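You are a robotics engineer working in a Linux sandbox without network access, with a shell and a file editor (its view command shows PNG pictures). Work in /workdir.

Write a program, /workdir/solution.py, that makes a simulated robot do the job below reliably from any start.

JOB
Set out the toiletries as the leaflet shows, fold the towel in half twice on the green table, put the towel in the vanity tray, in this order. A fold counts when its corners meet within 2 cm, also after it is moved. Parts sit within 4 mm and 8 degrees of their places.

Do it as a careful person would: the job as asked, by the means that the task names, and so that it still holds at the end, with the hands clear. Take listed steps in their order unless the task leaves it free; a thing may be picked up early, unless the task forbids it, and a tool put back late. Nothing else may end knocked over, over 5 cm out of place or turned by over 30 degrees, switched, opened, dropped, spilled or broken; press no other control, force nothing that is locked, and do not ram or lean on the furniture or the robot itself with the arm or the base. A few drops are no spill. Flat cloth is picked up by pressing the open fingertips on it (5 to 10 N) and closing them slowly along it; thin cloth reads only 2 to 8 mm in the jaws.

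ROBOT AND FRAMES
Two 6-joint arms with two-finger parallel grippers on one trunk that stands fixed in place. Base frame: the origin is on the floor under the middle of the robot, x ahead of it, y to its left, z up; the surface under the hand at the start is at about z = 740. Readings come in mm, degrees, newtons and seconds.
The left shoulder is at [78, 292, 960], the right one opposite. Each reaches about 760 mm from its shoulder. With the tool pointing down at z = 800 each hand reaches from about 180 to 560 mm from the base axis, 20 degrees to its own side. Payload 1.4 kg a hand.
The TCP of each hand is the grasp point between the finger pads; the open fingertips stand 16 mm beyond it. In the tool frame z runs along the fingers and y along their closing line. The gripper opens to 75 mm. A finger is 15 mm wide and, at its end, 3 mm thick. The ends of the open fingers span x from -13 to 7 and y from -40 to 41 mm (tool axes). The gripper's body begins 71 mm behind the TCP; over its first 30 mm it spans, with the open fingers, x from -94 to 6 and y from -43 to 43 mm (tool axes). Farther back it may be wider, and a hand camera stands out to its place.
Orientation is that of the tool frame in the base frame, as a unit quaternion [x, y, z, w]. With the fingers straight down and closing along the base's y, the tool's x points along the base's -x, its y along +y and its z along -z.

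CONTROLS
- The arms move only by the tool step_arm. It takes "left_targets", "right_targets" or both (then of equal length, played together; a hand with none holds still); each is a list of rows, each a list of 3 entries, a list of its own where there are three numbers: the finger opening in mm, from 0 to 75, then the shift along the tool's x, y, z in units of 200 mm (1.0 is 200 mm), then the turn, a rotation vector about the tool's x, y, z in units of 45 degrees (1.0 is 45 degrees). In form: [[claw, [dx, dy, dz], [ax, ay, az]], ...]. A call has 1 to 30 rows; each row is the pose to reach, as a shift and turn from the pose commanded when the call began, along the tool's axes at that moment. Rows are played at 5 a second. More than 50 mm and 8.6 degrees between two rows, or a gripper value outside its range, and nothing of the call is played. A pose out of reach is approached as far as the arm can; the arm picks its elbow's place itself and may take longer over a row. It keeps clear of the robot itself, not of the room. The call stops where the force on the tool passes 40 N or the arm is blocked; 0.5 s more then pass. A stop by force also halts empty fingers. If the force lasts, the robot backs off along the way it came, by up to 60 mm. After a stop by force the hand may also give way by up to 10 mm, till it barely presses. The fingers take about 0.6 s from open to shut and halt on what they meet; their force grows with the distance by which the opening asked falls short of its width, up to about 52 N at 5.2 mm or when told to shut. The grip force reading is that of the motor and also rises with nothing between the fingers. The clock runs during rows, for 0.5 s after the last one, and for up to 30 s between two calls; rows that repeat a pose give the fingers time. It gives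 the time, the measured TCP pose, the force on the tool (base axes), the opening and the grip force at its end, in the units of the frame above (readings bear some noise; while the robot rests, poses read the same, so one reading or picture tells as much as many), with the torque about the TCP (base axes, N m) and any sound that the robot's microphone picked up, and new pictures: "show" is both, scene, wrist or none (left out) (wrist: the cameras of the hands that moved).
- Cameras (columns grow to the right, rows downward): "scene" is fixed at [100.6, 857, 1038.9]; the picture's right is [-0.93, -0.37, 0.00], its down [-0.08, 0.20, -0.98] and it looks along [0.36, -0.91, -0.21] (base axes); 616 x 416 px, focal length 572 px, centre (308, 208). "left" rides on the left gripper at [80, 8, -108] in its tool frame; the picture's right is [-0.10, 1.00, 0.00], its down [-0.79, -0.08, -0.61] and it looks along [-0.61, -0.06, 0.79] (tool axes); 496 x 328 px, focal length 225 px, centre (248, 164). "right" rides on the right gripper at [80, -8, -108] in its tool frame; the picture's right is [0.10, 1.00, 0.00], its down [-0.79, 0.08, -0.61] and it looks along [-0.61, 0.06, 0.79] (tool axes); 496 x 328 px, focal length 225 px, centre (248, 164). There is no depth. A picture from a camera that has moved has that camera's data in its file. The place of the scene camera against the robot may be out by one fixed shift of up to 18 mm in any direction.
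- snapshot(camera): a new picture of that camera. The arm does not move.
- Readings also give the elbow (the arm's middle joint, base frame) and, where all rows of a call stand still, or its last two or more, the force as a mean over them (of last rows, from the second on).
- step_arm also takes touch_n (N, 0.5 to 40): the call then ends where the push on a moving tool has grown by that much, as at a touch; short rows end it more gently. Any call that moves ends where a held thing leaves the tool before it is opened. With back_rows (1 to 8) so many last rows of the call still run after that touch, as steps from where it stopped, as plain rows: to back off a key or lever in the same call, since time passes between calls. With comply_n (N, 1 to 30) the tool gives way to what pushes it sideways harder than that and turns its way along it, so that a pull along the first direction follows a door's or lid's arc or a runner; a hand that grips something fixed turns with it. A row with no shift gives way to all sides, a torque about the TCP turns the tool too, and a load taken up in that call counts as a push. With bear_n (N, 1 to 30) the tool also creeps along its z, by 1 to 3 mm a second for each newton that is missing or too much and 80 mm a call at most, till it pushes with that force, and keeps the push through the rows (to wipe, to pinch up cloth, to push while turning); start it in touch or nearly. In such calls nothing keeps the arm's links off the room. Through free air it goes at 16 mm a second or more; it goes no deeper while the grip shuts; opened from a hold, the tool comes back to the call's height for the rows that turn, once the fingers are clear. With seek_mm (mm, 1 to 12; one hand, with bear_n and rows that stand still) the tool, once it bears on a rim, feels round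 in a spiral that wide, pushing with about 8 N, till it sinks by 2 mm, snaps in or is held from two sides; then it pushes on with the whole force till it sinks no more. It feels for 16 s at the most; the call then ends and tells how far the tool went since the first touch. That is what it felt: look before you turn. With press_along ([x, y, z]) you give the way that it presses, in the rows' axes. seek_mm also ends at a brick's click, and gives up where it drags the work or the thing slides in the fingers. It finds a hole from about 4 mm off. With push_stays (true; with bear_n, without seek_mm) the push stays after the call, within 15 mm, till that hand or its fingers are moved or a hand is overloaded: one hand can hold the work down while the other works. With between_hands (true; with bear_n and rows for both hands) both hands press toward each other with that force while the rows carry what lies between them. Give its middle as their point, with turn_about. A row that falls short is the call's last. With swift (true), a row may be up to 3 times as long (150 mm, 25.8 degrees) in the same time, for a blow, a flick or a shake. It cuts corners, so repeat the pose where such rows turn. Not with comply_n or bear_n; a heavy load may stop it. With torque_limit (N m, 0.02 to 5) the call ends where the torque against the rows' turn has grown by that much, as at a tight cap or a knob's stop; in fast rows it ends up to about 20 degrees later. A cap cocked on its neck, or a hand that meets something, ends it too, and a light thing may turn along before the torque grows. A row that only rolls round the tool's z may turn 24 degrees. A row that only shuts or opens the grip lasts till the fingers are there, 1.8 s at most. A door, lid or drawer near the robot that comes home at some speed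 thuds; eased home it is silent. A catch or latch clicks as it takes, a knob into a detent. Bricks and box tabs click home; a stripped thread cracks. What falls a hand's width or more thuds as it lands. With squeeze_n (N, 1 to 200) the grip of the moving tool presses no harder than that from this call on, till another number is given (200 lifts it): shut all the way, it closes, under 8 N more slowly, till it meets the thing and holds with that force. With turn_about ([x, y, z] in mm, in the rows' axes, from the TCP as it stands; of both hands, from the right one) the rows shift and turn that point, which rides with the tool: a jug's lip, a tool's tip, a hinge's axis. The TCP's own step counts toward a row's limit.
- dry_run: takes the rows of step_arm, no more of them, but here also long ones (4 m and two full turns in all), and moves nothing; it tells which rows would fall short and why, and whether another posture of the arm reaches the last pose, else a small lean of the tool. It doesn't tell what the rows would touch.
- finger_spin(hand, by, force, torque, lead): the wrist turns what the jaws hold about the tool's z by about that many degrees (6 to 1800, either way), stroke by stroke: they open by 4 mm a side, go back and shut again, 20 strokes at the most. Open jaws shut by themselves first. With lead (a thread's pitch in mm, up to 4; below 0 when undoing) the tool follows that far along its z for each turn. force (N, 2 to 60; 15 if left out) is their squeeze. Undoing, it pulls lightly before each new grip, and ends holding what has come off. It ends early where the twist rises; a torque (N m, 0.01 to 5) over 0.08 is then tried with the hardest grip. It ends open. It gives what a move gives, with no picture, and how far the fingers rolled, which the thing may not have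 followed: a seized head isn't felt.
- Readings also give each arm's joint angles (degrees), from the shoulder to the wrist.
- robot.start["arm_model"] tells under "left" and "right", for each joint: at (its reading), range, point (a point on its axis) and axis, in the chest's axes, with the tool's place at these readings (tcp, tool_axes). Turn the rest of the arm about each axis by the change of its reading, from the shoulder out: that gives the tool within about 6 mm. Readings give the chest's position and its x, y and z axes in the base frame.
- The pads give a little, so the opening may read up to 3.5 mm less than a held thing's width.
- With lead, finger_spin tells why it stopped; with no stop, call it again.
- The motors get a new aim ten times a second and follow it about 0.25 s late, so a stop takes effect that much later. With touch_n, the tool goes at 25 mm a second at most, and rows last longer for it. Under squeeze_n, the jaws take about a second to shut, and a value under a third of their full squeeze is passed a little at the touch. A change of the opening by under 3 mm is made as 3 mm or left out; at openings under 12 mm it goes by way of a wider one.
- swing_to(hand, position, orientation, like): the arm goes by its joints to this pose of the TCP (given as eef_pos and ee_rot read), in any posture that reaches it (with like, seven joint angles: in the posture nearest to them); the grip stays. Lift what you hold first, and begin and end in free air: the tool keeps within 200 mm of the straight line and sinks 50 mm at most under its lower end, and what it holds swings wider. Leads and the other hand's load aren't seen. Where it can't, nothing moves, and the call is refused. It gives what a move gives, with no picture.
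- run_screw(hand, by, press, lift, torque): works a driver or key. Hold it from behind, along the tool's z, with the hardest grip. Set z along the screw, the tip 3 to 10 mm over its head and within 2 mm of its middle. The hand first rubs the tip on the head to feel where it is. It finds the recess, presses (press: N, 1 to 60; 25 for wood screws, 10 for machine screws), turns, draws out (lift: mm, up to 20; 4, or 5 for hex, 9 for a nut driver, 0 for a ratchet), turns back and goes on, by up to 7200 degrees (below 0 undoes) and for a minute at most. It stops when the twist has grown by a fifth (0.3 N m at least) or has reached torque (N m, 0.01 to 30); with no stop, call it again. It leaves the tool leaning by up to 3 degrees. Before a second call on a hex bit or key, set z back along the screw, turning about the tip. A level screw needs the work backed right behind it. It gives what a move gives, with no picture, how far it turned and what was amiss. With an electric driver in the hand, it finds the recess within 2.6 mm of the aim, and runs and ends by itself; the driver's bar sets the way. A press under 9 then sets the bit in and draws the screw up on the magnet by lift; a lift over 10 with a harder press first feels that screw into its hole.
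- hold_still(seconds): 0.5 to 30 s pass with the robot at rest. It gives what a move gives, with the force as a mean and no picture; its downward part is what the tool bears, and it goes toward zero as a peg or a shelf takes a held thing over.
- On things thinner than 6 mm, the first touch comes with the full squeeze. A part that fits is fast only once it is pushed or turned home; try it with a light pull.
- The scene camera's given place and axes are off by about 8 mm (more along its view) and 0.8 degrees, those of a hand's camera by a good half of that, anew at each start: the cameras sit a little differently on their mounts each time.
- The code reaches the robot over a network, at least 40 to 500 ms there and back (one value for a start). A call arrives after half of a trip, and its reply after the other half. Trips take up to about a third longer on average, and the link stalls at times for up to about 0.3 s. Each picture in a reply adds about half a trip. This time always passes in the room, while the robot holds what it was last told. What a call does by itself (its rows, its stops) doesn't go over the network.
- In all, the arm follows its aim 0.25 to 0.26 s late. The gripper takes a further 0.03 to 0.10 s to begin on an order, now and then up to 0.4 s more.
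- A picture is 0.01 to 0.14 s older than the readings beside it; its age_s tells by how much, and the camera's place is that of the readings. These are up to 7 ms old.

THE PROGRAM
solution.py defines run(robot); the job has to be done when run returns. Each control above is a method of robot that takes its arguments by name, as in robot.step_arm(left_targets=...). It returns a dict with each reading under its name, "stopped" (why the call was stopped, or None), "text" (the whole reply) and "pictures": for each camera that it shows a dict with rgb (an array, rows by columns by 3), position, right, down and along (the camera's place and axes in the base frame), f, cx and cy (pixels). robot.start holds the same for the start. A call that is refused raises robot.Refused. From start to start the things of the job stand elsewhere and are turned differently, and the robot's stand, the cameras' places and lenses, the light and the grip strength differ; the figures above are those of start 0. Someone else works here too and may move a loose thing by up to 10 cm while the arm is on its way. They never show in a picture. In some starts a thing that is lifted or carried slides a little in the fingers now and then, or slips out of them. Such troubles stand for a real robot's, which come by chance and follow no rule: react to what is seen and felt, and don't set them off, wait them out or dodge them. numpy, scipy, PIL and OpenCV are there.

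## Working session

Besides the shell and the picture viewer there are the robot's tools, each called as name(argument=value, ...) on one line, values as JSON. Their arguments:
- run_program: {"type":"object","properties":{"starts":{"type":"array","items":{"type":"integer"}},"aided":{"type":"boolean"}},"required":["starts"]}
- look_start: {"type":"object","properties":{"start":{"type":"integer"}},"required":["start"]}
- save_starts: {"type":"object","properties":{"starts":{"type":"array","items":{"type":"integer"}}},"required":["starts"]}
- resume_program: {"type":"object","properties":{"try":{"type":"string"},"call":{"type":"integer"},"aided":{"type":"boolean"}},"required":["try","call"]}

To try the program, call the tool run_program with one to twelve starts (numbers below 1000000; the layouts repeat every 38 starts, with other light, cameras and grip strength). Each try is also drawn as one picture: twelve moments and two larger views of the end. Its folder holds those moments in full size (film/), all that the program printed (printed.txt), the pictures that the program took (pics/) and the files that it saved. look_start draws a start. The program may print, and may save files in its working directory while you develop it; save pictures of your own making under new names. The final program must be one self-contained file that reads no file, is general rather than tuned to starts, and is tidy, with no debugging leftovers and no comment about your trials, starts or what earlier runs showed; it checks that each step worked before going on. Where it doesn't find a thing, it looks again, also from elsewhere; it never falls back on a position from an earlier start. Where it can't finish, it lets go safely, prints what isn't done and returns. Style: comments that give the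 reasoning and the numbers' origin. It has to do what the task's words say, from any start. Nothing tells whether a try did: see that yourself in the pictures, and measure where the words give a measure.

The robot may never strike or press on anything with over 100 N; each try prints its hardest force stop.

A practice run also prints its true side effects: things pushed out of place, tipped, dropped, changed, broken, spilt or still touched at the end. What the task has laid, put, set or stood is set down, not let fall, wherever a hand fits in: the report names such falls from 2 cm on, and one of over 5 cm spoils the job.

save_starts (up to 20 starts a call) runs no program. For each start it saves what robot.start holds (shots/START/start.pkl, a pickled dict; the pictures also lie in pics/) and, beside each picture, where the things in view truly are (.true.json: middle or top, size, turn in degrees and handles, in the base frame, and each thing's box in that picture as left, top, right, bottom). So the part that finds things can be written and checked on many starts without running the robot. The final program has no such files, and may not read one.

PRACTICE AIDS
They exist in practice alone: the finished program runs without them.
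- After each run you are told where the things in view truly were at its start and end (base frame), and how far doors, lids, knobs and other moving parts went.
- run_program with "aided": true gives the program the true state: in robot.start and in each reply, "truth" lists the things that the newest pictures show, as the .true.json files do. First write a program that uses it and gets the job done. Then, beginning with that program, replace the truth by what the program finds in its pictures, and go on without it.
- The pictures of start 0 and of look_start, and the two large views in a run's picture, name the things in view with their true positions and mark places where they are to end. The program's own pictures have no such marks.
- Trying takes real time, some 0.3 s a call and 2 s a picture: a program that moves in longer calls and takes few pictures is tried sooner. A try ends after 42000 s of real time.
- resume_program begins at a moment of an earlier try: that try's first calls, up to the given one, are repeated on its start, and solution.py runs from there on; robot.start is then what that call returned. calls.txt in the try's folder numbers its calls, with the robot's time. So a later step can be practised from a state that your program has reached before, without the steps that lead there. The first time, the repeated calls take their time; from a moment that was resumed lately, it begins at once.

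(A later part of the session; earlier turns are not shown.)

```bash
cd /workdir && sed -n 1,520p src/60_towel.py
```

```text
# ---------------------------------------------------------------- the towel

# The towel's outline as the hand cameras measure it: flat, folded once, and twice with its bulging crease.
SIZE, STRIP, PACKET = np.array([[395.0, 277.0], [400.0, 143.5], [203.0, 142.0]])
CLOTH, PRESSED = 5.5, 3.5  # a layer's thickness, loose and under a fingertip
ONE_LAYER = 5.2  # the fingers read less than this on an edge or a loop of one layer, and about 8 on two
PINCH = np.array([2.0, 0.0, TIP])  # where the shut fingertips meet the table (tool axes)
HEM = 22.0  # an edge is held this far from its corners: a finger's width and some room for error
HANG = 265.0  # the towel's width, less what is between the fingers

# Ways to pinch the cloth: how far inside the edge the inner finger comes down, the opening, and how many layers lie
# under the inner and the outer finger. With less depth an edge slides out; with more, a loop is drawn in beside it.
Grip = namedtuple("Grip", "depth jaws inner outer")
SHEET, DOUBLE, CREASE = Grip(21, 43, 1, 0), Grip(28, 48, 2, 0), Grip(35, 58, 4, 0)
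UPPER_EDGE, LOOP = Grip(21, 43, 2, 2), Grip(66, 36, 2, 2)


class Undone(Failure):
    """A fold is not good, so the towel has to be opened again."""


def from_plinth(points):
    return norm(np.maximum(points - PLINTH, 0)[..., :2])


def strain(arm, points, nearest, farthest):
    """A cost for working outside these distances from the shoulder, or close to the robot's plinth."""
    radius = norm((points - arm.base)[..., :2])
    return (np.maximum(nearest - radius, 0) ** 2 / 100 + np.maximum(radius - farthest, 0) ** 2 / 400
            + np.maximum(75 - from_plinth(points), 0) ** 2 / 8)


class Outline:
    """The towel as seen from above: what no picture shows to be bare table."""

    def __init__(self, room, views, around, in_tray=False):
        self.views = views  #dbg
        self.chart = Chart(around[:2] - 420, around[:2] + 420, 2.0)
        cells = at(self.chart.cells, TRAY_TOP if in_tray else TABLE_Z + CLOTH)
        seen = sum(view.sample(view.free, cells) > 0.9 for view in views)
        bare = sum(view.sample(view.table(4) | (in_tray & view.wood()), cells) > 0.5 for view in views)
        ground = room.chart.read(room.table if in_tray else room.bare, cells) > 3
        ground &= (room.tray.to_own(cells)[..., 1] > BAY_MIDDLE[1] - BAY_HALF[1] - 10) & (seen > 0)
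        rest = ground & (bare <= 0.3 * seen)
        self.mask = largest(ndimage.binary_opening(rest, np.ones((13, 13))))
        self.mask = ndimage.binary_dilation(self.mask, iterations=30, mask=ndimage.binary_opening(rest, iterations=1))
        self.mask = ndimage.binary_fill_holes(self.mask)
        if not self.mask.any():
            raise Failure("the towel is not in sight")
        self.points = cells[self.mask]
        self.middle = self.points.mean(0)
        # The pictures disagree by some millimetres. That shrinks the outline, but not their mean vote.
        self.votes = (1 - bare / np.maximum(seen, 1)) * ndimage.binary_dilation(self.mask, iterations=8, mask=ground)
        self.cover = len(self.points) * self.chart.step ** 2 / SIZE.prod()
        ring = max(cv2.findContours(self.mask.astype(np.uint8), cv2.RETR_EXTERNAL, cv2.CHAIN_APPROX_NONE)[0], key=len)
        ring = ndimage.gaussian_filter1d(cells[ring[:, 0, 1], ring[:, 0, 0]], 1.2, axis=0, mode="wrap")
        way = np.r_[0, np.cumsum(norm(np.diff(ring, axis=0)))]
        # The rim runs anticlockwise in steps of 4 mm.
        self.rim = rim = between(ring, np.interp(np.arange(0, way[-1], 4), way, np.arange(len(way))))
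        self.normals = np.cross(unit(np.roll(rim, -2, 0) - np.roll(rim, 2, 0)), UP)
        self.bends = wrap(bearing(np.roll(rim, -9, 0) - np.roll(rim, -2, 0))
                          - bearing(np.roll(rim, 2, 0) - np.roll(rim, 9, 0)))

    def frame(self, size):
        """The rectangle of this size that holds the outline and shares most edge with it: corners, anticlockwise
        and starting with a long side."""
        shifts, best = np.arange(-120, 121, 2.0), []
        for yaw in np.arange(0, 180, 1.5):
            axes = turn(yaw * UP)[:, :2]
            own = ((self.rim - self.middle) @ axes)[..., None] - shifts
            out = np.abs(own) - size[:, None] / 2
            facing = np.sign(own) * (self.normals @ axes)[..., None] > 0.96
            score = (facing / (1 + (out / 6) ** 2) - np.clip(out - 6, 0, 20) / 10).sum(0) - 0.1 * np.abs(shifts)
            best.append((score.max(1).sum(), yaw, *shifts[score.argmax(1)]))
        _, yaw, *shift = max(best)
        return self.middle + (shift + size / 2 * [[-1, -1], [1, -1], [1, 1], [-1, 1]]) @ turn(yaw * UP)[:, :2].T

    def plain_part(self, ends):
        """The ends of that part of a frame's side which the rim follows, short of anything turned in at a corner."""
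        way = unit(ends[0] - ends[1])
        along = (self.rim - ends[1])[norm(np.cross(self.rim - ends[1], way)) < 12] @ way
        along = np.array([along.max(initial=SIZE[0] / 2), along.min(initial=SIZE[0] / 2)])
        return ends[1] + np.outer(along + np.clip(along - [SIZE[0], 0], -15, 15), way)

    def girth(self, point, way):
        """The mean width of a band of 60 mm that crosses the towel at a point with this bearing."""
        band = np.abs((self.chart.cells - point[:2]) @ heading(way + 90)[:2]) < 30
        return self.votes[band].sum() * self.chart.step ** 2 / 60


def best_match(view, probes, signs):
    """The index of that set of points which best shows cloth (sign 1) and what it lies on (-1) where it should."""
    cloth = cv2.GaussianBlur(view.free * np.where(view.table(4) | view.wood(), -1.0, 1.0), (0, 0), 1.0)
    scores = view.sample(cloth, probes) @ signs
    best = np.unravel_index(scores.argmax(), scores.shape)
    view.score = scores[best] / len(signs), view.sample(view.free, probes[best]).mean()  #dbg
    if scores[best] < 0.55 * max(view.sample(view.free, probes[best]).sum(), 0.6 * len(signs)):
        note("  no match", np.array(view.score))  #dbg
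        raise Failure("the towel's edge is not where it should be")
    return best


def sharpen_corner(view, corner, inward):
    """Where a square corner of cloth on the bare table lies, from a guess of it and of its diagonal's bearing."""
    leg = grid(np.arange(8, 60, 6), [-5, -3, -1, 1, 3, 5]).reshape(-1, 2)
    probes, signs = at(np.r_[leg, leg[:, ::-1]], 0.0), np.tile(np.sign(leg[:, 1]), 2)
    for step, count in ((2.5, 20), (0.6, 5)):
        places = at(corner[:2] + grid(*[step * np.arange(-count, count + 1)] * 2).reshape(-1, 2), TABLE_Z + CLOTH / 2)
        yaws = inward + step * np.arange(-6, 7, 2)
        i, j = best_match(view, places[:, None, None] + probes @ turn(np.outer(45 - yaws, UP)), signs)
        corner, inward = places[i], yaws[j]
    note("  corner", view.arm.name, corner, inward, np.array(view.score))  #dbg
    return corner


def missing_tip(view, corner, inward):
    """How much of a corner's diagonal is tucked under. Any corner looks blunt by up to 6 mm."""
    missing = view.sample(view.table(4), corner + np.outer(np.arange(0.5, 25), heading(inward))).sum()
    return missing * (missing > 8)


def sharpen_edge(view, point, inward):
    """Where an edge of cloth on the bare table lies, from a guess of a point of it and the bearing across it."""
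    probes = at(grid([-7, -5, -3, -1, 1, 3, 5, 7], np.arange(-24, 25, 6)).reshape(-1, 2), CLOTH)
    places = point + np.outer(np.arange(-35, 35, 0.5), heading(inward))
    return places[best_match(view, places[:, None] + probes @ turn(-inward * UP), np.sign(probes[:, 0]))]


def top_inset(view, corner, inward, layers):
    """The way from this corner of the outline to the top layer's corner. Seen from outside, each layer's edge
    is a step from dark to bright; the innermost step along either side is the top layer's."""
    depths = np.arange(-4.0, 50)
    leg = at(grid(np.arange(24, 52, 3), depths), 0.0)
    points = at(corner + np.array([leg, leg[..., [1, 0, 2]]]) @ turn((45 - inward) * UP), TABLE_Z + layers * CLOTH + 2)
    light = view.sample(np.log(cv2.GaussianBlur(view.light, (0, 0), 0.8) + 10), points)
    fine, coarse = (ndimage.gaussian_filter(light, (0, 0.5, blur), (0, 0, 1)) for blur in (1, 5))
    sharp = (fine - coarse > 0.04) & (ndimage.minimum_filter1d(view.sample(view.free, points), 11) > 0.9)
    return at(np.median((sharp * depths).max(2), 1)[::-1], 0.0) @ turn((45 - inward) * UP)


def corner_gap(view, corner, inward):
    """How far apart the two corners at the strip's right end are. The upper layer's edge is a dark line that slants,
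    so only its last 12 mm are read. A slack corner also stands higher, which overstates the longer gaps."""
    depths = np.arange(-8, 45, 0.5)
    points = corner + at(grid(np.arange(0, 19, 1.5), depths), 0.0) @ turn((45 - inward) * UP)
    lower = depths[0] + 0.5 * np.median(view.sample(view.table(4), at(points[5:], TABLE_Z + CLOTH / 2)) @ (depths < 10))
    light = view.sample(np.log(cv2.GaussianBlur(view.light, (0, 0), 0.8) + 10), at(points[:9], TABLE_Z + 2 * CLOTH + 2))
    upper = depths[(ndimage.gaussian_filter1d(light.mean(0), 2, order=2) * (np.abs(depths - lower - 16) < 13)).argmax()]
    return 6.5 + 0.72 * (upper - lower)


def top_shortfall(view, corner, axis):
    """How far the top layer ends short of the others near this corner of the packet in the tray. Seen along the axis,
    its edge is the darkest line on the cloth, and looks 2 mm too far in since it lies higher."""
    depths = np.arange(-18, 45, 0.5)
    points = corner - at(grid(np.arange(15, 46, 1.5), depths)[..., ::-1], -4 * CLOTH) @ turn(-axis * UP)
    light = ndimage.gaussian_filter(view.sample(np.log(view.light + 10), points), (2, 1))
    cloth = (view.sample(view.wood(), points) < 0.5) & (light > np.median(light[:, depths > 10], 1)[:, None] - 0.35)
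    inside = depths - depths[ndimage.binary_opening(cloth, np.ones((1, 7))).argmax(1), None]
    lines = ndimage.gaussian_filter1d(light, 2.5, order=2) * (inside > 5) * (inside < 34)
    clear = lines.max(1) > 0.005  # an edge gives 0.009 or more, the grain about 0.002
    return np.median((inside[np.arange(len(lines)), lines.argmax(1)] - 2) * clear)


def line(left, right, depth=0.0):
    """The middle of a line that far inside an edge with these ends, and the bearing across it."""
    inward = bearing(left - right) - 90
    return at((left + right) / 2, TABLE_Z) + depth * heading(inward), inward


def over(point, inward, *steps):
    """Stations for a hold, from steps (forth, up, tilt) that count from a point."""
    return [(point + forth * heading(inward) + up * UP, inward, *tilt) for forth, up, *tilt in steps]


class Hold:
    """One or both hands on an edge of the towel. They are led by a point on the line that they grip and by the
    bearing `inward`, across the edge, in which the cloth lay from it at first."""

    def __init__(self, room, grip, places, *stations):
        """`places` tells how far to the left of the point each arm grips."""
        self.room, self.body, self.grip, self.places, self.hung = room, room.body, grip, places, False
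        self.tilt = np.degrees(np.arcsin((grip.inner - grip.outer) * PRESSED / grip.jaws))  # both fingertips then bear
        self.sags, self.pitches, self.turns = dict.fromkeys(places, 0.0), {}, {}
        self.choose_turns(*stations)

    def choose_turns(self, *stations):
        """Of the two ways in which a hand can be turned, take the one that suits all stations (point, inward)."""
        for arm in self.places:
            aims = np.array([inward - bearing(self.spot(arm, point, inward) - arm.base) for point, inward in stations])
            self.turns[arm] = min((90, -90), key=lambda side: np.abs(wrap(aims + side)).max())

    def spot(self, arm, point, inward):
        return point + self.places[arm] * heading(inward + 90) + self.sags[arm] * UP

    def pose(self, arm, point, inward, tilt=0.0, gap=0.0):
        """The hand's place, axes and pitch along the edge. A tilt of the fingers toward `inward` only bends the
        cloth, while any other turn twists it. Open fingers keep exactly to the tilt."""
        leans = [0] if gap else np.arange(-80, 81, 8)
        off, pitch, lean = grid([-16, -8, 0, 8, 16], np.arange(-20, 61, 5), leans).reshape(-1, 3).T
        R = turn(np.outer(-self.tilt - tilt - lean, heading(inward + 90))) @ tool(inward + self.turns[arm] + off, pitch)
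        p = self.spot(arm, point, inward) - R @ PINCH
        twist = 1.5 * np.abs(pitch - self.pitches[arm]) if self.pitches else 0.7 * np.abs(pitch)
        cost = 2 * np.abs(off) + 0.6 * np.abs(lean) + twist
        if gap:  # an open hand starts farther out, with its inner finger on the spot
            cost[~arm.solve(p - gap / 2 * heading(inward), R, margin=5.0)[1]] = np.inf
        for elbow in (58, 42, 0) if point[2] < TABLE_Z + 70 else (0,):  # a nearly straight arm is hard to steer
            best = self.room.best_pose(arm, p, R, cost, gap, ["arms"], 5.0, elbow)
            if best is not None:
                self.info = (off[best], pitch[best], lean[best])  #dbg
                return p[best], R[best], pitch[best]
        raise Failure("a part of the towel is out of reach")

    def reaches(self, stations):
        try:
            return all(self.pose(arm, *station) for station in stations for arm in self.places)
        except Failure:
            return False

    def hover(self, point, inward):
        """Open the hands over their places and look."""
        for arm in self.places:
            p, R, _ = self.pose(arm, point, inward, gap=self.grip.jaws)
            self.room.travel(arm, p - self.grip.jaws / 2 * heading(inward) + 75 * UP, R)
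            self.body.grip(arm, self.grip.jaws, squeeze_n=200)
        return [self.body.look(arm) for arm in self.places]

    def pinch(self, point, inward):
        """The inner finger holds the cloth down while the outer one sweeps the edge up against it."""
        jaws, height = self.grip.jaws, self.grip.inner * PRESSED
        across = heading(inward) * np.cos(np.radians(self.tilt)) + UP * np.sin(np.radians(self.tilt))
        poses = {arm: self.pose(arm, point + height * UP, inward, gap=jaws) for arm in self.places}
        opened = {arm: (p - jaws / 2 * across, R) for arm, (p, R, _) in poses.items()}
        # A first touch tells the true height: 5 mm of error would be 4 N of pressure.
        self.body.move_all({arm: [(p + 35 * UP, R), (p - np.clip(3.5 * arm.give(), 4, 8) * UP, R)]
                            for arm, (p, R) in opened.items()}, speed=45)
        felt = {arm: (arm.pose()[0] - p)[2] for arm, (p, _) in opened.items()}
        self.body.move_all({arm: [(p + (felt[arm] + z) * UP, R) for z in (14, 2)]
                            for arm, (p, R) in opened.items()}, speed=60)
        gaps = np.r_[jaws, np.linspace(jaws, 0, 18), 0, 0]
        for _ in range(4):
            try:  # without a push from the side, the soft arm would let the inner finger slide by 8 mm first
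< truncated lines 243-281 >
...       self.spurned = []  # places where a side could not be taken
        self.tucks = 0.0, 0.0  # how much was tucked under at the two corners that are held
        self.slack = 4.5  # how much shorter than the lower layer the first fold lays the upper one
        self.lowest_corner = None  # the left one of the lower layer, as seen before it was covered
        self.axis = None  # once it is folded twice, the bearing from the second crease to the open end
        self.open_corner = None  # once it is in the tray, where its own four corners lie

    def put_away(self):
        """Take the steps in turn. Each begins with a look at what the one before has left."""
        steps = [self.first_fold, self.second_fold, self.check_packet, self.stow]
        done = tries = refolds = 0
        while done < len(steps):
            try:
                steps[done]()
                done, tries = done + 1, 0
            except Failure as failure:
                note("FAILED", done, failure)  #dbg
                self.set_down()
                tries += 1
                if isinstance(failure, Undone) or (tries > 3 and done in (1, 2)):
                    done, tries, refolds = 0, 0, refolds + 1
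                if refolds > 11 or tries > 9:
                    raise
        self.smooth()

    def survey(self, distance=430, in_tray=False):
        """Take pictures until each part of the towel's surroundings shows in two of them."""
        arm = self.room.nearer_arm(self.middle) if in_tray else self.arm
        self.room.make_way(arm)
        if arm.gap:
            self.body.grip(arm, 0)
        views = [self.room.look_at(arm, self.middle, distance) or self.body.look(arm)]
        while True:
            outline = Outline(self.room, views, self.middle, in_tray)
            spots = (outline.rim + 25 * outline.normals)[::8]
            lack = np.maximum(2 - sum(view.sample(view.free, spots) > 0.9 for view in views), 0)
            if len(views) > 5 or (lack.max() < 2 and lack.mean() < 0.2):
                break
            views.append(self.room.look_over(views[0], spots, lack ** 2))
        if self.room.tray_astray(views):
            self.room.look_at_tray()
            self.room.make_way(arm)
            outline = Outline(self.room, views, self.middle, in_tray)
        self.middle = outline.middle
        shot(self.room, outline)  #dbg
        return outline

    def draw_back(self):
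        """Draw the heap away from the toiletries, in case it covers one."""
        start = at(self.survey().middle, TABLE_Z + 3)
        ends = start + 130 * heading(self.room.tray.yaw + np.array([90, 65, 115, 40]))
        self.slide(np.linspace(start, ends[self.within_reach(ends).argmax()], 3))

    def choose_site(self):
        """Where both hands fold best: the middle of the folded towel's open edge, and the bearing across it."""
        tray = self.room.tray
        x, y, yaw = grid(np.arange(-235, 40, 10), np.arange(300, 640, 10), np.arange(-50, 31, 5)).reshape(-1, 3).T
        places = tray.to_room(at(np.c_[x, y], TABLE_Z))
        strip = at(np.array([[0, 1], [0, -1], [1, -1], [1, 1]]) * SIZE[::-1] / 2, 0.0)
        corners = places[:, None] + strip @ turn(np.outer(-yaw, UP))
        spine = np.linspace(corners[:, 1:3].mean(1), corners[:, ::3].mean(1), 5)  # the way of the second fold
        cost = (20 * self.off_table(corners, np.array([55, 55, 25, 25, 55, 55, 55, 25]))
                + strain(self.body.left, corners, 280, 450).sum(1) + strain(self.body.left, spine, 290, 900).sum(0)
                + strain(self.body.right, corners[:, 1:3], 280, np.array([440, 520])).sum(1))
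        for i in np.argsort(cost)[:300:3]:
            site = places[i], yaw[i]
            hold = Hold(self.room, SHEET, self.span(SIZE[0], 15), site)
            if hold.reaches(over(*site, (-10, 11), (0, HANG + 45), (170, 115))):
                note("site", *site, tray.to_own(site[0]), cost[i], cost.min())  #dbg
                return site
        raise Failure("there is no room on the table to fold the towel")

    def off_table(self, corners, margin):
        marks = np.concatenate([corners, (corners + np.roll(corners, 1, -2)) / 2], -2)
        return (np.maximum(margin - self.room.chart.read(self.room.bare, marks), 0) ** 2 / 80).sum(-1)

    def askew(self, corners):
        """For the two long sides of rectangles: how far they are turned from facing the robot."""
        return np.abs(wrap(bearing(corners[..., ::2, :] - corners[..., 1::2, :]) - 90 - self.site[1]))

    def awkwardness(self, corners):
        """For the two long sides of rectangles: how hard it is for both hands to take them by their ends."""
        left, right = corners[..., ::2, :], corners[..., 1::2, :]
        cost = strain(self.body.left, left, 250, 470) + strain(self.body.right, right, 250, 530)
        cost += sum(np.maximum(50 - norm((left + right) / 2 - place), 0) for place in self.spurned)
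        return cost + self.askew(corners) ** 2 / 200

    def misplacement(self, corners, care, shunned):
        """How badly rectangles lie: off the bare table or, as far as that is of concern yet, so that no long side
        but a shunned one is handy. Then turning counts most, since a half turn leads through worse places."""
        cost = 6 * (np.sqrt(9 + self.awkwardness(corners)) - 3)
        cost += 4 * shunned.any() * np.maximum(self.askew(corners) - 20, 0)
        return self.off_table(corners, 30) / 2 + care * np.where(shunned, np.inf, cost).min(-1)

    def best_stroke(self, outline, corners, tired, care, shunned):
        """The straight stroke (worth, from, to) that promises to open most of what the outline lacks of its frame,
        and to leave the towel well placed. It tries other directions than the tired ones."""
        ways, middle = heading(np.arange(0, 360, 15.0)), outline.middle
        lack = np.maximum((corners @ ways.T).max(0) - (outline.rim @ ways.T).max(0) - 6, 0)
        ends = (outline.rim @ ways.T).argmax(0)
        sharp = ndimage.maximum_filter1d(outline.bends, 5, mode="wrap")[ends] > 75
        inner = outline.points[outline.chart.depth(outline.mask)[outline.mask] > 20]
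        inner = inner[self.within_reach(inner)]
        ahead, aside = (inner - middle) @ ways.T, (inner - middle) @ np.cross(ways, UP).T
        which = np.tile(np.repeat(np.arange(len(ways)), 5), 2)
        start = inner[np.repeat(np.r_[ahead.argmax(0), (ahead - np.abs(aside)).argmax(0)], 5)]
        way = heading(bearing(start - middle) + np.tile([-50, -25, 0, 25, 50], 2 * len(ways)))
        pushed = np.maximum((outline.rim @ way.T).max(0) - (start * way).sum(1) - 50, 0)
        centre, turned, unrolled, risk = np.tile(middle, (len(start), 1)), np.zeros(len(start)), 0.0, 0.0
        best, blocked = (-np.inf, None, None), False
        for length in np.arange(20, 341, 20.0):
            # A sheet dragged at one point turns as a body would whose radius of gyration is 130 mm.
            lever = start + (length - 10) * way - centre
            spin = np.cross(lever, 20 * way) / (130 ** 2 + norm(lever)[:, None] ** 2)
            shift = 20 * way - np.cross(spin, lever)
            centre, turned = centre + shift, turned + np.degrees(spin[:, 2])
            # What is tucked under at the trailing side sticks to the table and unrolls at half the speed.
            outward = heading(bearing(ways) + turned[:, None])
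            moves = shift[:, None] + np.cross(spin[:, None], 180 * outward)
            back = -(moves * outward).sum(2)
            unrolled = unrolled + back / 2 * (back > 0.8 * norm(moves))
            gain = np.minimum(lack, np.maximum(unrolled - 15, 0)).sum(1) / 4
            gain += np.minimum(lack[which], length / 2) * np.where(sharp[which], 1.0, 0.2) * (pushed < 20)
            gain *= np.prod([1 - 0.7 * np.maximum(way @ old, 0) ** 8 for old in tired] or [1], 0)
            after = centre[:, None] + (np.r_[corners, outline.rim[::6]] - middle) @ turn(-turned[:, None] * UP)
            # A part that gets over the table's edge pulls the rest after it, and the forecast worsens with the length.
            risk = risk + np.maximum(20 + 0.15 * length - self.room.chart.read(self.room.table, after[:, 4:]).min(1), 0)
            harm = max(care, 1) ** 2 * (risk + 0.2 * pushed) + 0.02 * length
            worth = gain - harm - self.misplacement(after[:, :4], care, shunned)
            blocked = blocked | ~self.within_reach(start + length * way)  # the whole way must be clear of the tray
            worth[blocked] = -np.inf
            i = worth.argmax()
            if worth[i] > best[0]:
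                best = worth[i], start[i], start[i] + length * way[i]
                why = gain[i], self.misplacement(corners, care, shunned), self.misplacement(after[:, :4], care, shunned)[i], risk[i], pushed[i], turned[i], length  #dbg
        note("stroke", np.array(why), "lack", lack.max())  #dbg
        return best[0] + self.misplacement(corners, care, shunned), best[1], best[2]

    def within_reach(self, points):
        radius = norm((points - self.arm.base)[..., :2])
        return (radius > 210) & (radius < 630) & (self.room.chart.read(self.room.bare, points) > 30)

    def near_side(self, corners):
        """The left and right end of a rectangle's handier long side."""
        return corners.reshape(2, 2, 3)[self.awkwardness(corners).argmin()]

    def spread(self):
        """Stroke the towel until it lies flat with a long side in reach, and return that side's ends. Where strokes
        lead nowhere, lift it and lay it down anew. Tucks at the far side do no harm: they fall out when it hangs."""
        tired, widest, plucks = [], 0.0, 0
        for count in range(40):
            outline = self.survey()
            corners = outline.frame(SIZE)
            for a, b in zip(corners, np.roll(corners, 1, 0)): mark(a, (255, 255, 255), to=b)  #dbg
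            sides = corners.reshape(2, 2, 3)
            plain = np.array([outline.plain_part(ends) for ends in sides])
            # Two hands need 220 mm between them.
            usable = (norm(plain[:, 0] - plain[:, 1]) > 220 + 2 * HEM) & (outline.cover > 0.65)
            if outline.cover > widest + 0.03:
                tired, widest = [], outline.cover
            stalled = len(tired) > 2 and usable.any()
            shunned = stalled & ~usable
            side = np.where(shunned, np.inf, self.awkwardness(corners)).argmin()
            flat = norm(sides[side][:, None] - outline.rim).min(1).max() < 12 and outline.cover > 0.93
            note("misses", norm(sides[:, :, None] - outline.rim).min(2), "plain", norm(plain[:, 0] - plain[:, 1]), side, "tired", len(tired))  #dbg
            care = 2.0 if stalled else 1.0 if flat else 0.5 ** len(tired)
            worth, start, end = self.best_stroke(outline, corners, tired[-3:], care, shunned)
            if flat and worth < care * (5 + count) and self.can_take(sides[side]):
                note("SPREAD", sides[side])  #dbg
                return sides[side]
            try:
                if stalled and not flat and self.can_shake(plain[side]):
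                    widest = 0.0
                    self.shake_out(plain[side])
                elif len(tired) > (14 if stalled else 5) or (self.creased and outline.cover < 0.6):
                    widest, plucks, self.creased = 0.0, plucks + 1, False
                    self.pluck(outline, plucks - 1)
                else:
                    mark(start, (0, 255, 255), "%.0f" % worth, to=end)  #dbg
                    tired, self.middle = tired + [unit(end - start)], corners.mean(0) + 0.7 * (end - start)
                    self.slide(at(np.linspace(start, end, 3), TABLE_Z + 3))
            except Failure as failure:  #dbg
                note("spread:", failure); self.set_down()  #dbg
            except Failure:
                self.set_down()
        raise Undone("the towel could not be spread out")

    def slide(self, points, turned=0.0, gap=26.0):
        """Lay the fingertips lightly on the cloth and take it along through these points, turning it so far."""
        arm, pitch, turns = self.arm, np.arange(0, 76, 4), np.linspace(-turned / 2, turned / 2, len(points))
        for off in (0, 15, -15, 30, -30, 50, -50):
            poses = []
            for point, yaw in zip(points, bearing(points.mean(0) - arm.base) + off + turns):
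                R = tool(yaw, pitch)
                best = self.room.best_pose(arm, point - R @ PINCH, R, pitch, gap, margin=6.0, elbow=36)
                poses += [] if best is None else [(point - R[best] @ PINCH, R[best])]
            if len(poses) == len(points):
                break
        else:
            raise Failure("a part of the towel is out of reach")
        p, R = poses[0]
        self.room.travel(arm, p + 90 * UP, R)
        self.body.move(arm, (p + 60 * UP, R, gap), (p, R), speed=90)
        self.body.move(arm, *poses[1:], speed=90, press=2.0)
        note("  slid", arm.pose()[0] - poses[-1][0], arm.force)  #dbg
        p, R = arm.pose()
        self.body.move(arm, (at(p, TABLE_Z + 120), R))

    def span(self, length, shift=0.0, tucks=(0.0, 0.0)):
        """The hands' places for a hold near both ends of an edge. A tucked tip is left free, so that it falls out."""
        left, right = length / 2 - HEM - np.array(tucks)
        return {self.body.left: shift + left, self.body.right: shift - right}

    def two_handed(self, ends, grip=None):
        return Hold(self.room, grip or SHEET, self.span(norm(ends[0] - ends[1])), line(*ends), self.site)

    def can_take(self, ends):
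        """Whether both hands get at the ends of an edge, with some room for error."""
        point, inward = line(*ends, SHEET.depth)
        stations = [(point + 8 * way, inward, 0.0, SHEET.jaws) for way in heading(inward + np.arange(0, 360, 90))]
        return self.room.chart.read(self.room.bare, ends).min() > 18 and self.two_handed(ends).reaches(stations)

    def can_shake(self, ends):
        return self.can_take(ends) and self.runway(self.two_handed(ends)) is not None

    def hang(self, point, inward, goal):
        """Lift the gripped edge until the towel hangs free, bring it over a goal and let it come to rest."""
        self.hold.lead(over(point, inward, (5, 40), (40, 150)))
        self.hold.hung = True
        start, turned = point + 40 * heading(inward), wrap(self.site[1] - inward)
        self.hold.lead([(at(start + part * (goal - start), TABLE_Z + HANG + 45), inward + part * turned)
                        for part in np.linspace(0, 1, 4)])
        self.body.call("hold_still", seconds=1.0)
        tw(self, "hanging", "scene")  #dbg

    def runway(self, hold):
        """The stations for laying the towel flat while drawing it toward the robot, or None if there is no room."""
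        site, ahead = self.site
        steps = np.array([(0, HANG + 18), (-60, HANG - 26), (10 - HANG, 45), (-25 - HANG, 14), (-70 - HANG, 36)])
        for aside, forth in grid([0, 50, 100], np.arange(290, 160, -20)).reshape(-1, 2):
```

```bash
cd /workdir && sed -n 240,285p src/60_towel.py
```

```text
        gaps = np.r_[jaws, np.linspace(jaws, 0, 18), 0, 0]
        for _ in range(4):
            try:  # without a push from the side, the soft arm would let the inner finger slide by 8 mm first
                self.body.track({arm: (arm.solve(p + felt[arm] * UP - gaps[:, None] / 2 * across, R, arm.q)[0], gaps)
                                 for arm, (p, R, _) in poses.items()}, press=5.5, way=0.35 * across - UP)
                break
            except Slipped:  # the cloth gives way between the pads as it rises: go on from there
                opening = max(arm.opening for arm in poses)
                gaps = np.r_[opening, opening, gaps[gaps < opening], 0]
        for arm, (p, _, pitch) in poses.items():  # an arm that reaches far is truly lower than it reads
            self.sags[arm], self.pitches[arm] = arm.pose()[0][2] - p[2] + height, pitch
            note("  pinch", arm.name, (arm.pose()[0] - p) @ turn(inward * UP), "gap", arm.opening, arm.force, "pitch", pitch, "felt", felt[arm])  #dbg
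        self.check()

    def check(self):
        if min(arm.opening for arm in self.places) < 1.2:
            raise Slipped("the towel is not in the fingers")

    def lead(self, stations, speed=100.0):
        """Go through (point, inward) or (point, inward, tilt)."""
        self.body.move_all({arm: [self.pose(arm, *station)[:2] for station in stations] for arm in self.places}, speed)
        for arm in self.places: note("  led", arm.name, (arm.pose()[0] - self.pose(arm, *stations[-1])[0]) @ turn(stations[-1][1] * UP), np.array(self.info), "gap", arm.opening)  #dbg
        self.check()

    def let_go(self, outward, share=1.0):
        """Open toward the side on which the edge is to fall (by a share of that where room is short), and rise."""
        poses, way, self.places = {arm: arm.pose() for arm in self.places}, share * heading(outward), {}
        self.body.move_all({arm: [(p + 4 * UP + 12 * way, R, 24), (p + 22 * UP + 25 * way, R, 24 + 20 * share)]
                            for arm, (p, R) in poses.items()}, speed=25)
        self.body.move_all({arm: [(p + 85 * UP + 25 * way, R)] for arm, (p, R) in poses.items()})


class Towel:
    """Spreads the towel, folds it and brings it into the tray. It lies to the left of the tray, so the left arm does
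    what takes one hand."""

    def __init__(self, room):
        self.room, self.body, self.arm = room, room.body, room.body.left
        hidden = (room.bare > 10) & (room.seen > 1) & (room.green <= 0.2 * room.seen)
        self.middle = at(room.chart.cells.reshape(-1, 2)[room.chart.depth(hidden).argmax()], TABLE_Z)
        self.creased, self.hold, self.site = False, None, None
        self.spurned = []  # places where a side could not be taken
        self.tucks = 0.0, 0.0  # how much was tucked under at the two corners that are held
        self.slack = 4.5  # how much shorter than the lower layer the first fold lays the upper one
        self.lowest_corner = None  # the left one of the lower layer, as seen before it was covered
        self.axis = None  # once it is folded twice, the bearing from the second crease to the open end
```

```bash
cd /workdir && sed -n 520,815p src/60_towel.py; cat src/70_run.py
```

```text
        for aside, forth in grid([0, 50, 100], np.arange(290, 160, -20)).reshape(-1, 2):
            stations = over(site + aside * heading(ahead - 90), ahead, *(steps + [forth, 0]))
            if hold.reaches(stations):  # the last is where the fingers open to
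                return stations[:-1]
        return None

    def lay_out(self, *taken):
        """Lay the towel down flat; if it has just been taken, hang it up first."""
        stations = self.runway(self.hold)
        if stations is None:
            raise Failure("there is no room to lay the towel down")
        if taken:
            self.hang(*taken, stations[0][0])
        self.middle = at((stations[0][0] + stations[-1][0]) / 2, TABLE_Z)
        self.hold.lead(stations, speed=70)
        tw(self, "laid out", "scene")  #dbg
        self.hold.let_go(self.site[1] + 180)

    def shake_out(self, ends):
        """Lift the towel by a part of its edge, so that whatever is tucked under falls out."""
        self.hold, taken = self.two_handed(ends), line(*ends, SHEET.depth)
        self.hold.hover(*taken)
        self.hold.pinch(*taken)
        tw(self, "taken")  #dbg
        self.lay_out(*taken)

    def pluck(self, outline, number):
        """Lift the towel by its top layer at a corner of the outline, another one each time, so that it falls open."""
        peaks = np.flatnonzero(outline.bends == ndimage.maximum_filter1d(outline.bends, 31, mode="wrap"))
        points = at(outline.rim[peaks] - LOOP.depth * outline.normals[peaks], TABLE_Z)
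        # Folding leaves the towel's own corners at the near left.
        cost = (strain(self.arm, points, 260, 480) + np.maximum(70 - outline.bends[peaks], 0)
                - 15 * outline.normals[peaks] @ heading(self.site[1] + 150))
        best = np.argsort(cost)[number % min(3, len(peaks))]
        inward = bearing(-outline.normals[peaks[best]])
        for deeper in (0, 14, -10, 28):
            taken = points[best] + deeper * heading(inward), inward
            self.set_down()
            self.hold = Hold(self.room, LOOP, {self.arm: 0.0}, taken)
            self.hold.hover(*taken)
            self.hold.pinch(*taken)
            if self.arm.opening < ONE_LAYER:
                break
        tw(self, "plucked", "left")  #dbg
        self.hold.places, side = {self.arm: 120.0}, self.hold.turns[self.arm]
        self.hold.choose_turns(self.site)
        inward += side - self.hold.turns[self.arm]  # a loop is the same from both sides
        self.lay_out(taken[0] - 120 * heading(inward + 90), inward)

    def set_down(self):
        """After a mishap, put down what is still in the hands, and lift them."""
        hold = self.hold
        if hold and hold.places and hold.hung:
            with suppress(Failure):
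                for arm in [arm for arm in hold.places if arm.opening < 1.2]:
                    del hold.places[arm]
                    self.room.park(arm)
                if hold.places:
                    self.lay_out()
        if hold and hold.places:
            for arm in [arm for arm in hold.places if arm.opening > 1.2 and arm.gap == 0]:
                p, R = arm.pose()
                with suppress(Failure):
                    self.body.move(arm, (at(p, min(p[2], self.room.tray.ground(p) + 40)), R), speed=60)
            with suppress(Failure):
                hold.let_go(0.0, 0.0)
        self.body.lift_hands()

    @staticmethod
    def aim(views, ends):
        """The ends of a long side, each as the hand that is over it sees it."""
        ends = [sharpen_corner(view, end, line(*ends)[1] + side) for view, end, side in zip(views, ends, (-45, 45))]
        if abs(norm(ends[0] - ends[1]) - SIZE[0]) > 25:
            raise Failure("the towel's corners are not where they should be")
        return np.array(ends)

    def take_side(self, grip, ends, insets=0.0):
        """Pinch a long side near its corners, which lie so far inside these ends. Returns the line gripped."""
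        self.hold = hold = self.two_handed(ends + insets, grip)
        views = hold.hover(*line(*ends, grip.depth))
        ends = self.aim(views, ends) + insets
        self.tucks = [missing_tip(view, end, line(*ends)[1] + side) for view, end, side in zip(views, ends, (-45, 45))]
        note("  tucks", np.array(self.tucks))  #dbg
        hold.places = self.span(norm(ends[0] - ends[1]), 0, self.tucks)
        tw(self, "hover")  #dbg
        hold.pinch(*line(*ends, grip.depth))
        tw(self, "pinched", "left", "right")  #dbg
        return line(*ends, grip.depth)

    def take_upper_edge(self):
        """Take a first fold that went askew by its upper layer again. Returns the line gripped, or None."""
        for _ in range(3):
            outline = self.survey()
            ends = self.near_side(outline.frame(STRIP))
            if not (0.4 < outline.cover < 0.6 and self.can_take(ends)):
                break
            note("UPPER")  #dbg
            with suppress(Failure):
                seen = [self.inspect(end, line(*ends)[1] + side, 2)[:2] for end, side in zip(ends, (-45, 45))]
                ends, insets = map(np.array, zip(*seen))
                taken = self.take_side(UPPER_EDGE, ends, np.clip(insets, -20, 20))
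                if max(arm.opening for arm in self.body.arms) < ONE_LAYER:
                    return taken
            if self.hold.places:
                self.hold.let_go(line(*ends)[1] + 180)
        return None

    def first_fold(self):
        """Hang the towel from both hands by a long side, lay its lower half down away from the robot, and bring
        the upper half back over it."""
        site, ahead = self.site = self.choose_site()
        taken = self.creased and self.take_upper_edge()
        if not taken:
            ends = self.spread()
            self.spurned.append(ends.mean(0))
            taken = self.take_side(SHEET, ends)
            self.spurned.pop()
        hold = self.hold
        taut = SIZE[0] + 6  # the soft arms give by about that much
        hold.places = self.span(taut, 0, self.tucks)
        # The lower edge hangs up to 50 mm off plumb. It is first trailed over the table, so that it cannot tuck under.
        for back in range(90, 19, -10):
            run_up = over(site, ahead, (-back, HANG + 45), (-back, HANG + 18), (20 - back, HANG - 2 - back / 7))
            behind = run_up[0][0] + np.outer(np.linspace(-0.5, 0.5, 9), taut * heading(ahead + 90))
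            if from_plinth(behind).min() > 50 and hold.reaches(run_up):
                break
        note("  run-up", back)  #dbg
        self.hang(*taken, run_up[0][0])
        self.middle = site + STRIP[1] / 2 * heading(ahead)
        hold.lead(run_up[1:] + over(site, ahead, (68, HANG - 30), (170, 115)), speed=70)
        hold.lead(over(site, ahead, (138, 105), (90, 96), (55, 72)), speed=70)
        ends = site + np.outer([0.5, -0.5], SIZE[0] * heading(ahead + 90))
        ends = self.aim([self.body.look(arm) for arm in hold.places], ends)
        # The second fold makes the inner layer some 21 mm too long (pi times the layers' spacing).
        # So lay it a little slack, and short of the end that will be turned over.
        hold.places, self.lowest_corner = self.span(SIZE[0] - self.slack, 6 + self.slack / 2, self.tucks), ends[0]
        tw(self, "coming back", "scene")  #dbg
        hold.lead(over(*line(*ends), (24, 35), (14, 2 * CLOTH)), speed=40)  # 14 mm of the edge are in the fingers
        tw(self, "down")  #dbg
        hold.let_go(line(*ends)[1] + 180)
        tw(self, "FOLD1", "scene")  #dbg
        self.creased = True

    def close_view(self, corner, inward):
        """A close picture of a corner from outside."""
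        off, pitch = grid(np.arange(-40, 41, 10), np.arange(-10, 41, 5)).reshape(-1, 2).T
        R = tool(inward + off, pitch)
        p = corner - R @ (self.arm.mount()[0] + 200 * np.array([-0.29, 0.0, 0.96]))
        hidden = from_plinth(self.arm.camera(p, R)[0]) < 15
        best = self.room.best_pose(self.arm, p, R, 0.5 * np.abs(off) + np.abs(pitch - 25) + 1e3 * hidden, 0.0)
        if best is not None:
            self.room.travel(self.arm, p[best], R[best], (TABLE_Z + 90, CRUISE))
        return (best is None and self.room.look_at(self.arm, corner, 250)) or self.body.look(self.arm)

    def inspect(self, corner, inward, layers):
        """Look at a corner on the table. Returns its place, the way on to the top layer's, and the view."""
        view = self.close_view(corner, inward)
        corner = sharpen_corner(view, corner, inward)
        note("  inset", layers, top_inset(view, corner, inward, layers))  #dbg
        return at(corner, TABLE_Z), top_inset(view, corner, inward, layers), view

    def check_corner(self, corner, inward, layers):
        """Make sure that a corner's layers meet across the strip. Returns its place, how far short the top layer
        ends along the strip, and the view."""
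        corner, inset, view = self.inspect(corner, inward, layers)
        across, along, _ = np.abs(inset @ turn(self.site[1] * UP))
        if across > 16:
            raise Undone("the towel's corners do not meet")
        return corner, along, view

    def second_fold(self):
        """Turn the strip's right end over onto its left end, so that the new crease faces the tray."""
        outline, depth = self.survey(), DOUBLE.depth
        left, right = self.near_side(outline.frame(STRIP))
        inward = bearing(left - right)
        # A layer that overshoots the other by 13 mm makes the strip wider by half of that; a tuck makes it narrower.
        widths = [outline.girth(end + step * heading(inward), inward - 90) for end, step in ((left, -42), (right, 42))]
        note("  widths", np.array(widths))  #dbg
        tw(self, "strip")  #dbg
        if np.abs(np.array(widths) - STRIP[1]).max() > 6.5:
            raise Undone("the first fold is askew")
        # The upper layer should cover the left end, and be short of the right one by 14 mm at the corner and by 10
        # farther along the edge. The corners must meet within 20 mm, and the readings are good to about 2.5.
        left, bare, _ = self.check_corner(left, inward - 135, 2)
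        right, short, view = self.check_corner(right, inward - 45, 2)
        gap = corner_gap(view, right, inward - 45)
        note("  gap", gap, short, self.slack)  #dbg
        if bare > 9 or gap > 17 or not 5.5 <= short <= 16.5:
            # About half of the error is the arm's, and comes again.
            self.slack += np.clip(np.mean([14 - gap, 10 - short]), -8, 8) / 2
            raise Undone("the towel's corners do not meet")
        inward = bearing(left - right)
        # Where the grip is to come down, from the left end. An upper layer that stands out there hides the lowest
        # one's corners, and one that is very short at the right end is barely gripped and stays behind.
        overlap = np.clip((left - self.lowest_corner) @ heading(inward), -6, 8)
        inside = depth + 4.5 + 0.6 * overlap - 1.5 * max(short - 13, 0)
        note("  inside", overlap, short, inside)  #dbg
        # The grip is nearer to the loose corners than to the creased side, which is stiff and follows by itself.
        # They swing out by 2 mm as they fall.
        left, right = [left, right] + np.outer(STRIP[1] / 3 + np.array([2, 0]), heading(inward - 90))
        self.hold = hold = Hold(self.room, DOUBLE, {self.arm: 0.0}, (right, inward), (left, inward))
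        right = sharpen_edge(hold.hover(right + depth * heading(inward), inward)[0], right, inward)
        hold.pinch(right + depth * heading(inward), inward)
        tw(self, "pinched", "left")  #dbg
        radius = SIZE[0] / 2 - depth  # the arc stays lower than that, so that it does not pull at the half that lies
        arc = [(-7 - (radius - 7) * np.cos(a), 7 * a + 0.8 * radius * np.sin(a), -hold.tilt * min(a / 2, 1))
               for a in np.radians(np.arange(20, 161, 20))]
        hold.lead(over((left + right) / 2, inward, *arc), speed=70)
        left = sharpen_edge(self.body.look(self.arm), left, inward + 180)
        tw(self, "over")  #dbg
        hold.lead(over(left, inward, (-inside, 40, -hold.tilt), (-inside, 20, -hold.tilt)), speed=40)
        tw(self, "down", "left")  #dbg
        hold.let_go(inward)
        tw(self, "FOLD2", "scene")  #dbg
        self.middle, self.axis = left - SIZE[0] / 4 * heading(inward), inward

    def find_packet(self):
        """Find the twice folded towel. Returns its length and width, and its rim in the tray's frame."""
        outline = self.survey(330, in_tray=True)
        corners = outline.frame(PACKET)
        self.axis += wrap(bearing(corners[1] - corners[0]) - self.axis, 180)
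        own = (outline.rim - outline.middle) @ turn(self.axis * UP)
        self.middle = at(outline.middle + turn(self.axis * UP) @ (own.min(0) + own.max(0)) / 2, TABLE_Z)
        # Its sheen on the table can pass for cloth, so three bands are measured each way.
        size = np.median([[outline.girth(self.middle + part * width * heading(self.axis + way + 90), self.axis + way)
                           for part in (-0.3, 0, 0.3)] for way, width in zip((0, 90), PACKET[::-1])], 1)
        note("packet", self.room.tray.to_own(self.middle), self.axis, size)  #dbg
        return size, self.room.tray.to_own(outline.rim)

    def check_packet(self):
        size, _ = self.find_packet()
        if (size > PACKET + 13).any() or (size < PACKET - 24).any():  # a half that overshoots makes it larger
            raise Undone("the second fold is askew")
        # The corners must meet within 20 mm. Near that limit the reading errs toward too much.
        if self.check_corner(self.middle + turn(self.axis * UP) @ at(size / 2, 0.0), self.axis - 135, 4)[1] > 19.5:
            raise Undone("the towel's corners do not meet")
        self.room.look_at_tray()

    def stow(self):
        """Slide the packet up to the tray and draw it in over the rim by its crease. It is never hung up, since that
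        shifts its layers."""
        size, rim = self.find_packet()
        room, tray = self.room, self.room.tray
        arm, last = room.nearer_arm(tray.to_room(at(BAY_MIDDLE, 0.0))), tray.yaw + 90
        places = tray.to_room([[x, 295, TABLE_Z] for x in (-40, -55, -70, -85)])
        stage = places[np.maximum(norm((places - arm.base)[:, :2]), 650).argmin()]
        if rim[:, 1].min() > TRAY_HALF[1]:  # under two fingers set wide, it follows 92 % of the hand's turn
            room.make_way(self.arm)
            way = at(np.linspace(self.middle, stage, 3), TABLE_Z + 4 * PRESSED)
            self.slide(way, wrap(last - self.axis) / 0.92, 70.0)
            self.middle, self.axis = stage, last
            size, rim = self.find_packet()
            pk(self, "STAGED")  #dbg
        if rim[:, 1].max() > TRAY_HALF[1] + 10:
            room.make_way(arm)
            # The drag ends with the crease against the bay's far wall.
            inward, end = self.axis, tray.to_room([-38, -39, TRAY_FLOOR])
            crease = self.middle - size[0] / 2 * heading(inward)
            crease[2] = tray.ground(crease)
            self.hold = hold = Hold(room, CREASE, {arm: 0.0}, (crease, inward), (end, last))
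            step = CREASE.depth * heading(inward)
            point = sharpen_edge(hold.hover(crease + step, inward)[0], crease, inward) + step
            hold.pinch(point, inward)
            pk(self, "pinched", arm.name)  #dbg
            # The hand leans away from the toiletries as it comes down, and overshoots so that the open end drops in.
            approach = over(point, inward, (-8, 30), (-30, 50)) + over(end, last, (120, 60, -15), (60, 42, -25))
            landing = over(end, last, (-9, 26, -30), (0, 22, -30))
            hold.lead(approach[:4 if crease[2] == TABLE_Z else 1] + landing, speed=60)
            pk(self, "laid", "scene", arm.name)  #dbg
            hold.let_go(last + 180, 0.4)
            self.middle, self.axis = end + 70 * heading(last), last
            size, rim = self.find_packet()
        pk(self, "STOWED", "scene")  #dbg
        if (np.abs(rim[:, :2]) > TRAY_HALF + 10).any():
            raise Failure("the towel is not all in the tray")
        if (size > PACKET + 20).any():
            raise Failure("the towel's layers have shifted on the way into the tray")
        self.open_corner = at(self.middle + turn(self.axis * UP) @ at(size / 2, 0.0), TRAY_FLOOR)

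    def smooth(self):
        """The grip on the crease draws the top layer back. Stroke it out again while the tray's wall holds the others.
        Of a stroke of 24 mm the soft arm takes 11 and the cloth's stretch about 7, so the layer moves by some 6."""
        corner, out, across = self.open_corner, heading(self.axis), heading(self.axis - 90)
        start = corner - 58 * out + 35 * across + (4 * PRESSED + 2) * UP
        self.room.make_way(self.arm)
        for strokes_left in (3, 2, 1, 0):
            self.body.grip(self.arm, 0)
            short = top_shortfall(self.close_view(corner + 20 * across, self.axis + 180), corner, self.axis)
            save_view(self, self.body.look(self.arm), 'axis', corner); pk(self, "SMOOTHED", "scene"); note("top layer", short)  #dbg
            if short < 15 or not strokes_left:
                break
            self.slide(np.linspace(start, start + 24 * out, 3))
        if short > 20:
            raise Failure("the towel's corners no longer meet in the tray")


# ---------------------------------------------------------------- the job

def run(robot):
    body, to_do = Body(robot), ["set out the toiletries", "fold the towel twice and put it in the tray"]
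    keep(body=body)  #dbg
    try:
        tray, views = calibrate(body)
        room = Room(body, tray, views)
        towel = Towel(room)
        keep(tray=tray, room=room, towel=towel)  #dbg
        toiletries = Toiletries(room, views, towel)
        toiletries.set_out()
        note("SETOUT")  #dbg
        del to_do[0]
        towel.put_away()
        to_do = ["make sure that the toiletries are still in their wells"]
        toiletries.set_out(toiletries.take_stock(toiletries.items))
        to_do = ["draw the hands back"]
        room.park(*body.arms)
        note("DONE")  #dbg
    except (Failure, robot.Refused, ValueError) as failure:  # the last comes from a fit with nothing to go on
        note(_tb.format_exc())  #dbg
        print("Stopped, since %s. Not done: %s." % (failure, "; ".join(to_do)))
        with suppress(Failure, robot.Refused):  # each step puts down what it holds when it fails
            for arm in body.arms:
                body.grip(arm, min(arm.opening + 20, OPEN))
            body.lift_hands()
```

```bash
cd /workdir && grep -n "slack\|refolds" exp/final_086.txt; cat ov2.sh sm.sh; cat an31.py; cat judge.py; ls runs | tail -30
```

```text
140:        self.slack = np.zeros(6)
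170:        q = self.q + self.slack if q is None else q
239:        self.slack = np.clip(self.slack - (q - self.q), -PLAY, PLAY)
451:        self.q = arm.q + np.linalg.solve(arm.jacobian(arm.q)[0], miss) + arm.slack
1786:        self.slack = 8.5  # how much shorter than the lower layer the first fold lays the upper one
1793:        done = tries = refolds = 0
1802:                    done, tries, refolds = 0, 0, refolds + 1
1803:                if refolds > 7 or tries > 9:
2133:        # So lay it a little slack, and short of the end that will be turned over.
2134:        hold.places, self.lowest_corner = self.span(SIZE[0] - self.slack, 7 + self.slack / 2, self.tucks), ends[0]
2173:            self.slack += np.clip(11 - short, -8, 8) / 2  # about half of the error is the arm's, and comes again
for d in runs/$1_start*; do echo -n "== ${d#*start}: "; grep -E "FAILED|SPREAD|FOLD1|FOLD2|STOWED|DONE|TROUBLE|REFUSED|\]   gap|spread:|plucked|taken|UPPER|inset 4" $d/notes.txt | sed -E 's/^\[[0-9]+\] +//; s/SPREAD.*/SPREAD/; s/(FOLD1|FOLD2) .* D/\1/; s/(STAGED|STOWED) .* D/\1/; s/(plucked|taken) .*/\1/; s/; the commanded.*//; s/stopped in row [0-9]+//; s/the towel.s //; s/ +/ /g' | tr '\n' '|' | cut -c1-1500; cat $d/printed.txt; done
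for d in runs/$1_start*; do echo "== ${d#*start}"; sed -n '/STAGED/,$p' $d/notes.txt | grep -E "STAGED|STOWED|SMOOTHED|slid|top layer" | sed -E 's/^\[[0-9]+\] +//; s/axis.*top [0-9.]+//; s/slid (\[[^]]*\]).*/\1/; s/ +/ /g' | tr '\n' '|'; echo; done
"""second folds: across/along offsets of the layers, and the packet's corner against the lowest corner as seen"""
import sys,re,glob,numpy as np
np.set_printoptions(linewidth=200,suppress=True,precision=1)
rows=[];names=[]
for d in sorted(glob.glob('runs/*_start*')):
    if int(d[5:8])<int(sys.argv[1]): continue
    try: T=open(d+'/notes.txt').read()
    except OSError: continue
    if '] site' not in T: continue
    yaw=np.radians(float(re.search(r'\] site \[.*?\] (-?\d+)',T)[1])); A=np.array([[np.cos(yaw),-np.sin(yaw)],[np.sin(yaw),np.cos(yaw)],[0,0]])
    parts=T.split('] FOLD1 ')
    for before,part in zip(parts,parts[1:]):
        P=np.array(eval(re.match(r'(\[\[.*?\]\])',part)[1]),float)
        f=re.search(r'FOLD2 (\[\[.*?\]\]) +D \[(\d+)\]',part); s=re.search(r'STOWED .* D (\d+)',part)
        m2=re.search(r'corner left \[(.*?)\].*\n.*inset 2 \[(.*?)\]',part); m4=re.search(r'corner left \[(.*?)\].*\n.*inset 4 \[(.*?)\]',part)
        if not(f and m4): continue
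        v=lambda t:np.array(t.split(),float)
        low=v(re.findall(r'corner left \[(.*?)\]',before)[-1])
        L=sorted(np.flatnonzero(P[:,1]>0),key=lambda i:P[i,2]); mate={0:1,1:0,2:3,3:2}; o=[L[0],L[1],mate[L[1]],mate[L[0]]]
        Q=np.array(eval(f[1]),float); Q[1:]+=Q[0]; moved=Q[o[0]]-P[o[0]]; Q=Q[o]-Q[o[0]]
        rows.append((*((v(m2[1])-low)@A),*(v(m2[2])@A),*((v(m4[1])-low)@A),*(v(m4[2])@A),*Q[1:,0],*Q[1:,1],(P[o[2]]-P[o[3]])[0],int(f[2]),int(s[1]) if s else -1)); names.append(d[5:])
R=np.array(rows); print(len(R)); print('strip corner-low(2) inset(2) | packet corner-low(2) inset(2) | across L2 L3 L4 | along L2 L3 L4 | right across, D, D')
print(R.mean(0)); print(R.std(0))
for i in np.argsort(R[:,-2])[-12:]: print(R[i].round().astype(int),names[i])
print()
for i in np.argsort(np.hypot(R[:,4],R[:,5]))[-6:]: print(R[i].round().astype(int),names[i])
y=R[:,9:11].mean(1)-R[:,8]/2
for cols in ([0],[0,2],[0,2,14]):
    X=np.c_[np.ones(len(R)),R[:,cols]]; b=np.linalg.lstsq(X,y,rcond=None)[0]; print(cols,b.round(2).tolist(),y.mean(),y.std(),(y-X@b).std())
print(np.corrcoef(R[:,0],np.minimum(R[:,8],0))[0,1], np.corrcoef(R[:,4],np.minimum(R[:,8:11].min(1),0))[0,1],(R[:,4]-np.minimum(R[:,8:11].min(1),0)).mean(),(R[:,4]-np.minimum(R[:,8:11].min(1),0)).std())
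"""corner spreads from pasted end corners"""
import sys,numpy as np
for l in sys.stdin:
    n,c=l.split(' ',1); C=np.array(eval(c),float)
    print(n,'level %.1f'%np.linalg.norm((C[:,None]-C)[...,:2],axis=-1).max(),end=' | ')
101_start1260
101_start1261
101_start1288
102_start1234
103_start1243
103_start1251
103_start1252
103_start1255
103_start1256
103_start1257
103_start1258
103_start1262
103_start1263
103_start1264
103_start1271
103_start1288
104_start1243
105_start1257
106_start1251
106_start1255
106_start1265
106_start1266
106_start1267
106_start1268
106_start1269
106_start1270
106_start1272
106_start1274
106_start1275
106_start1311
```

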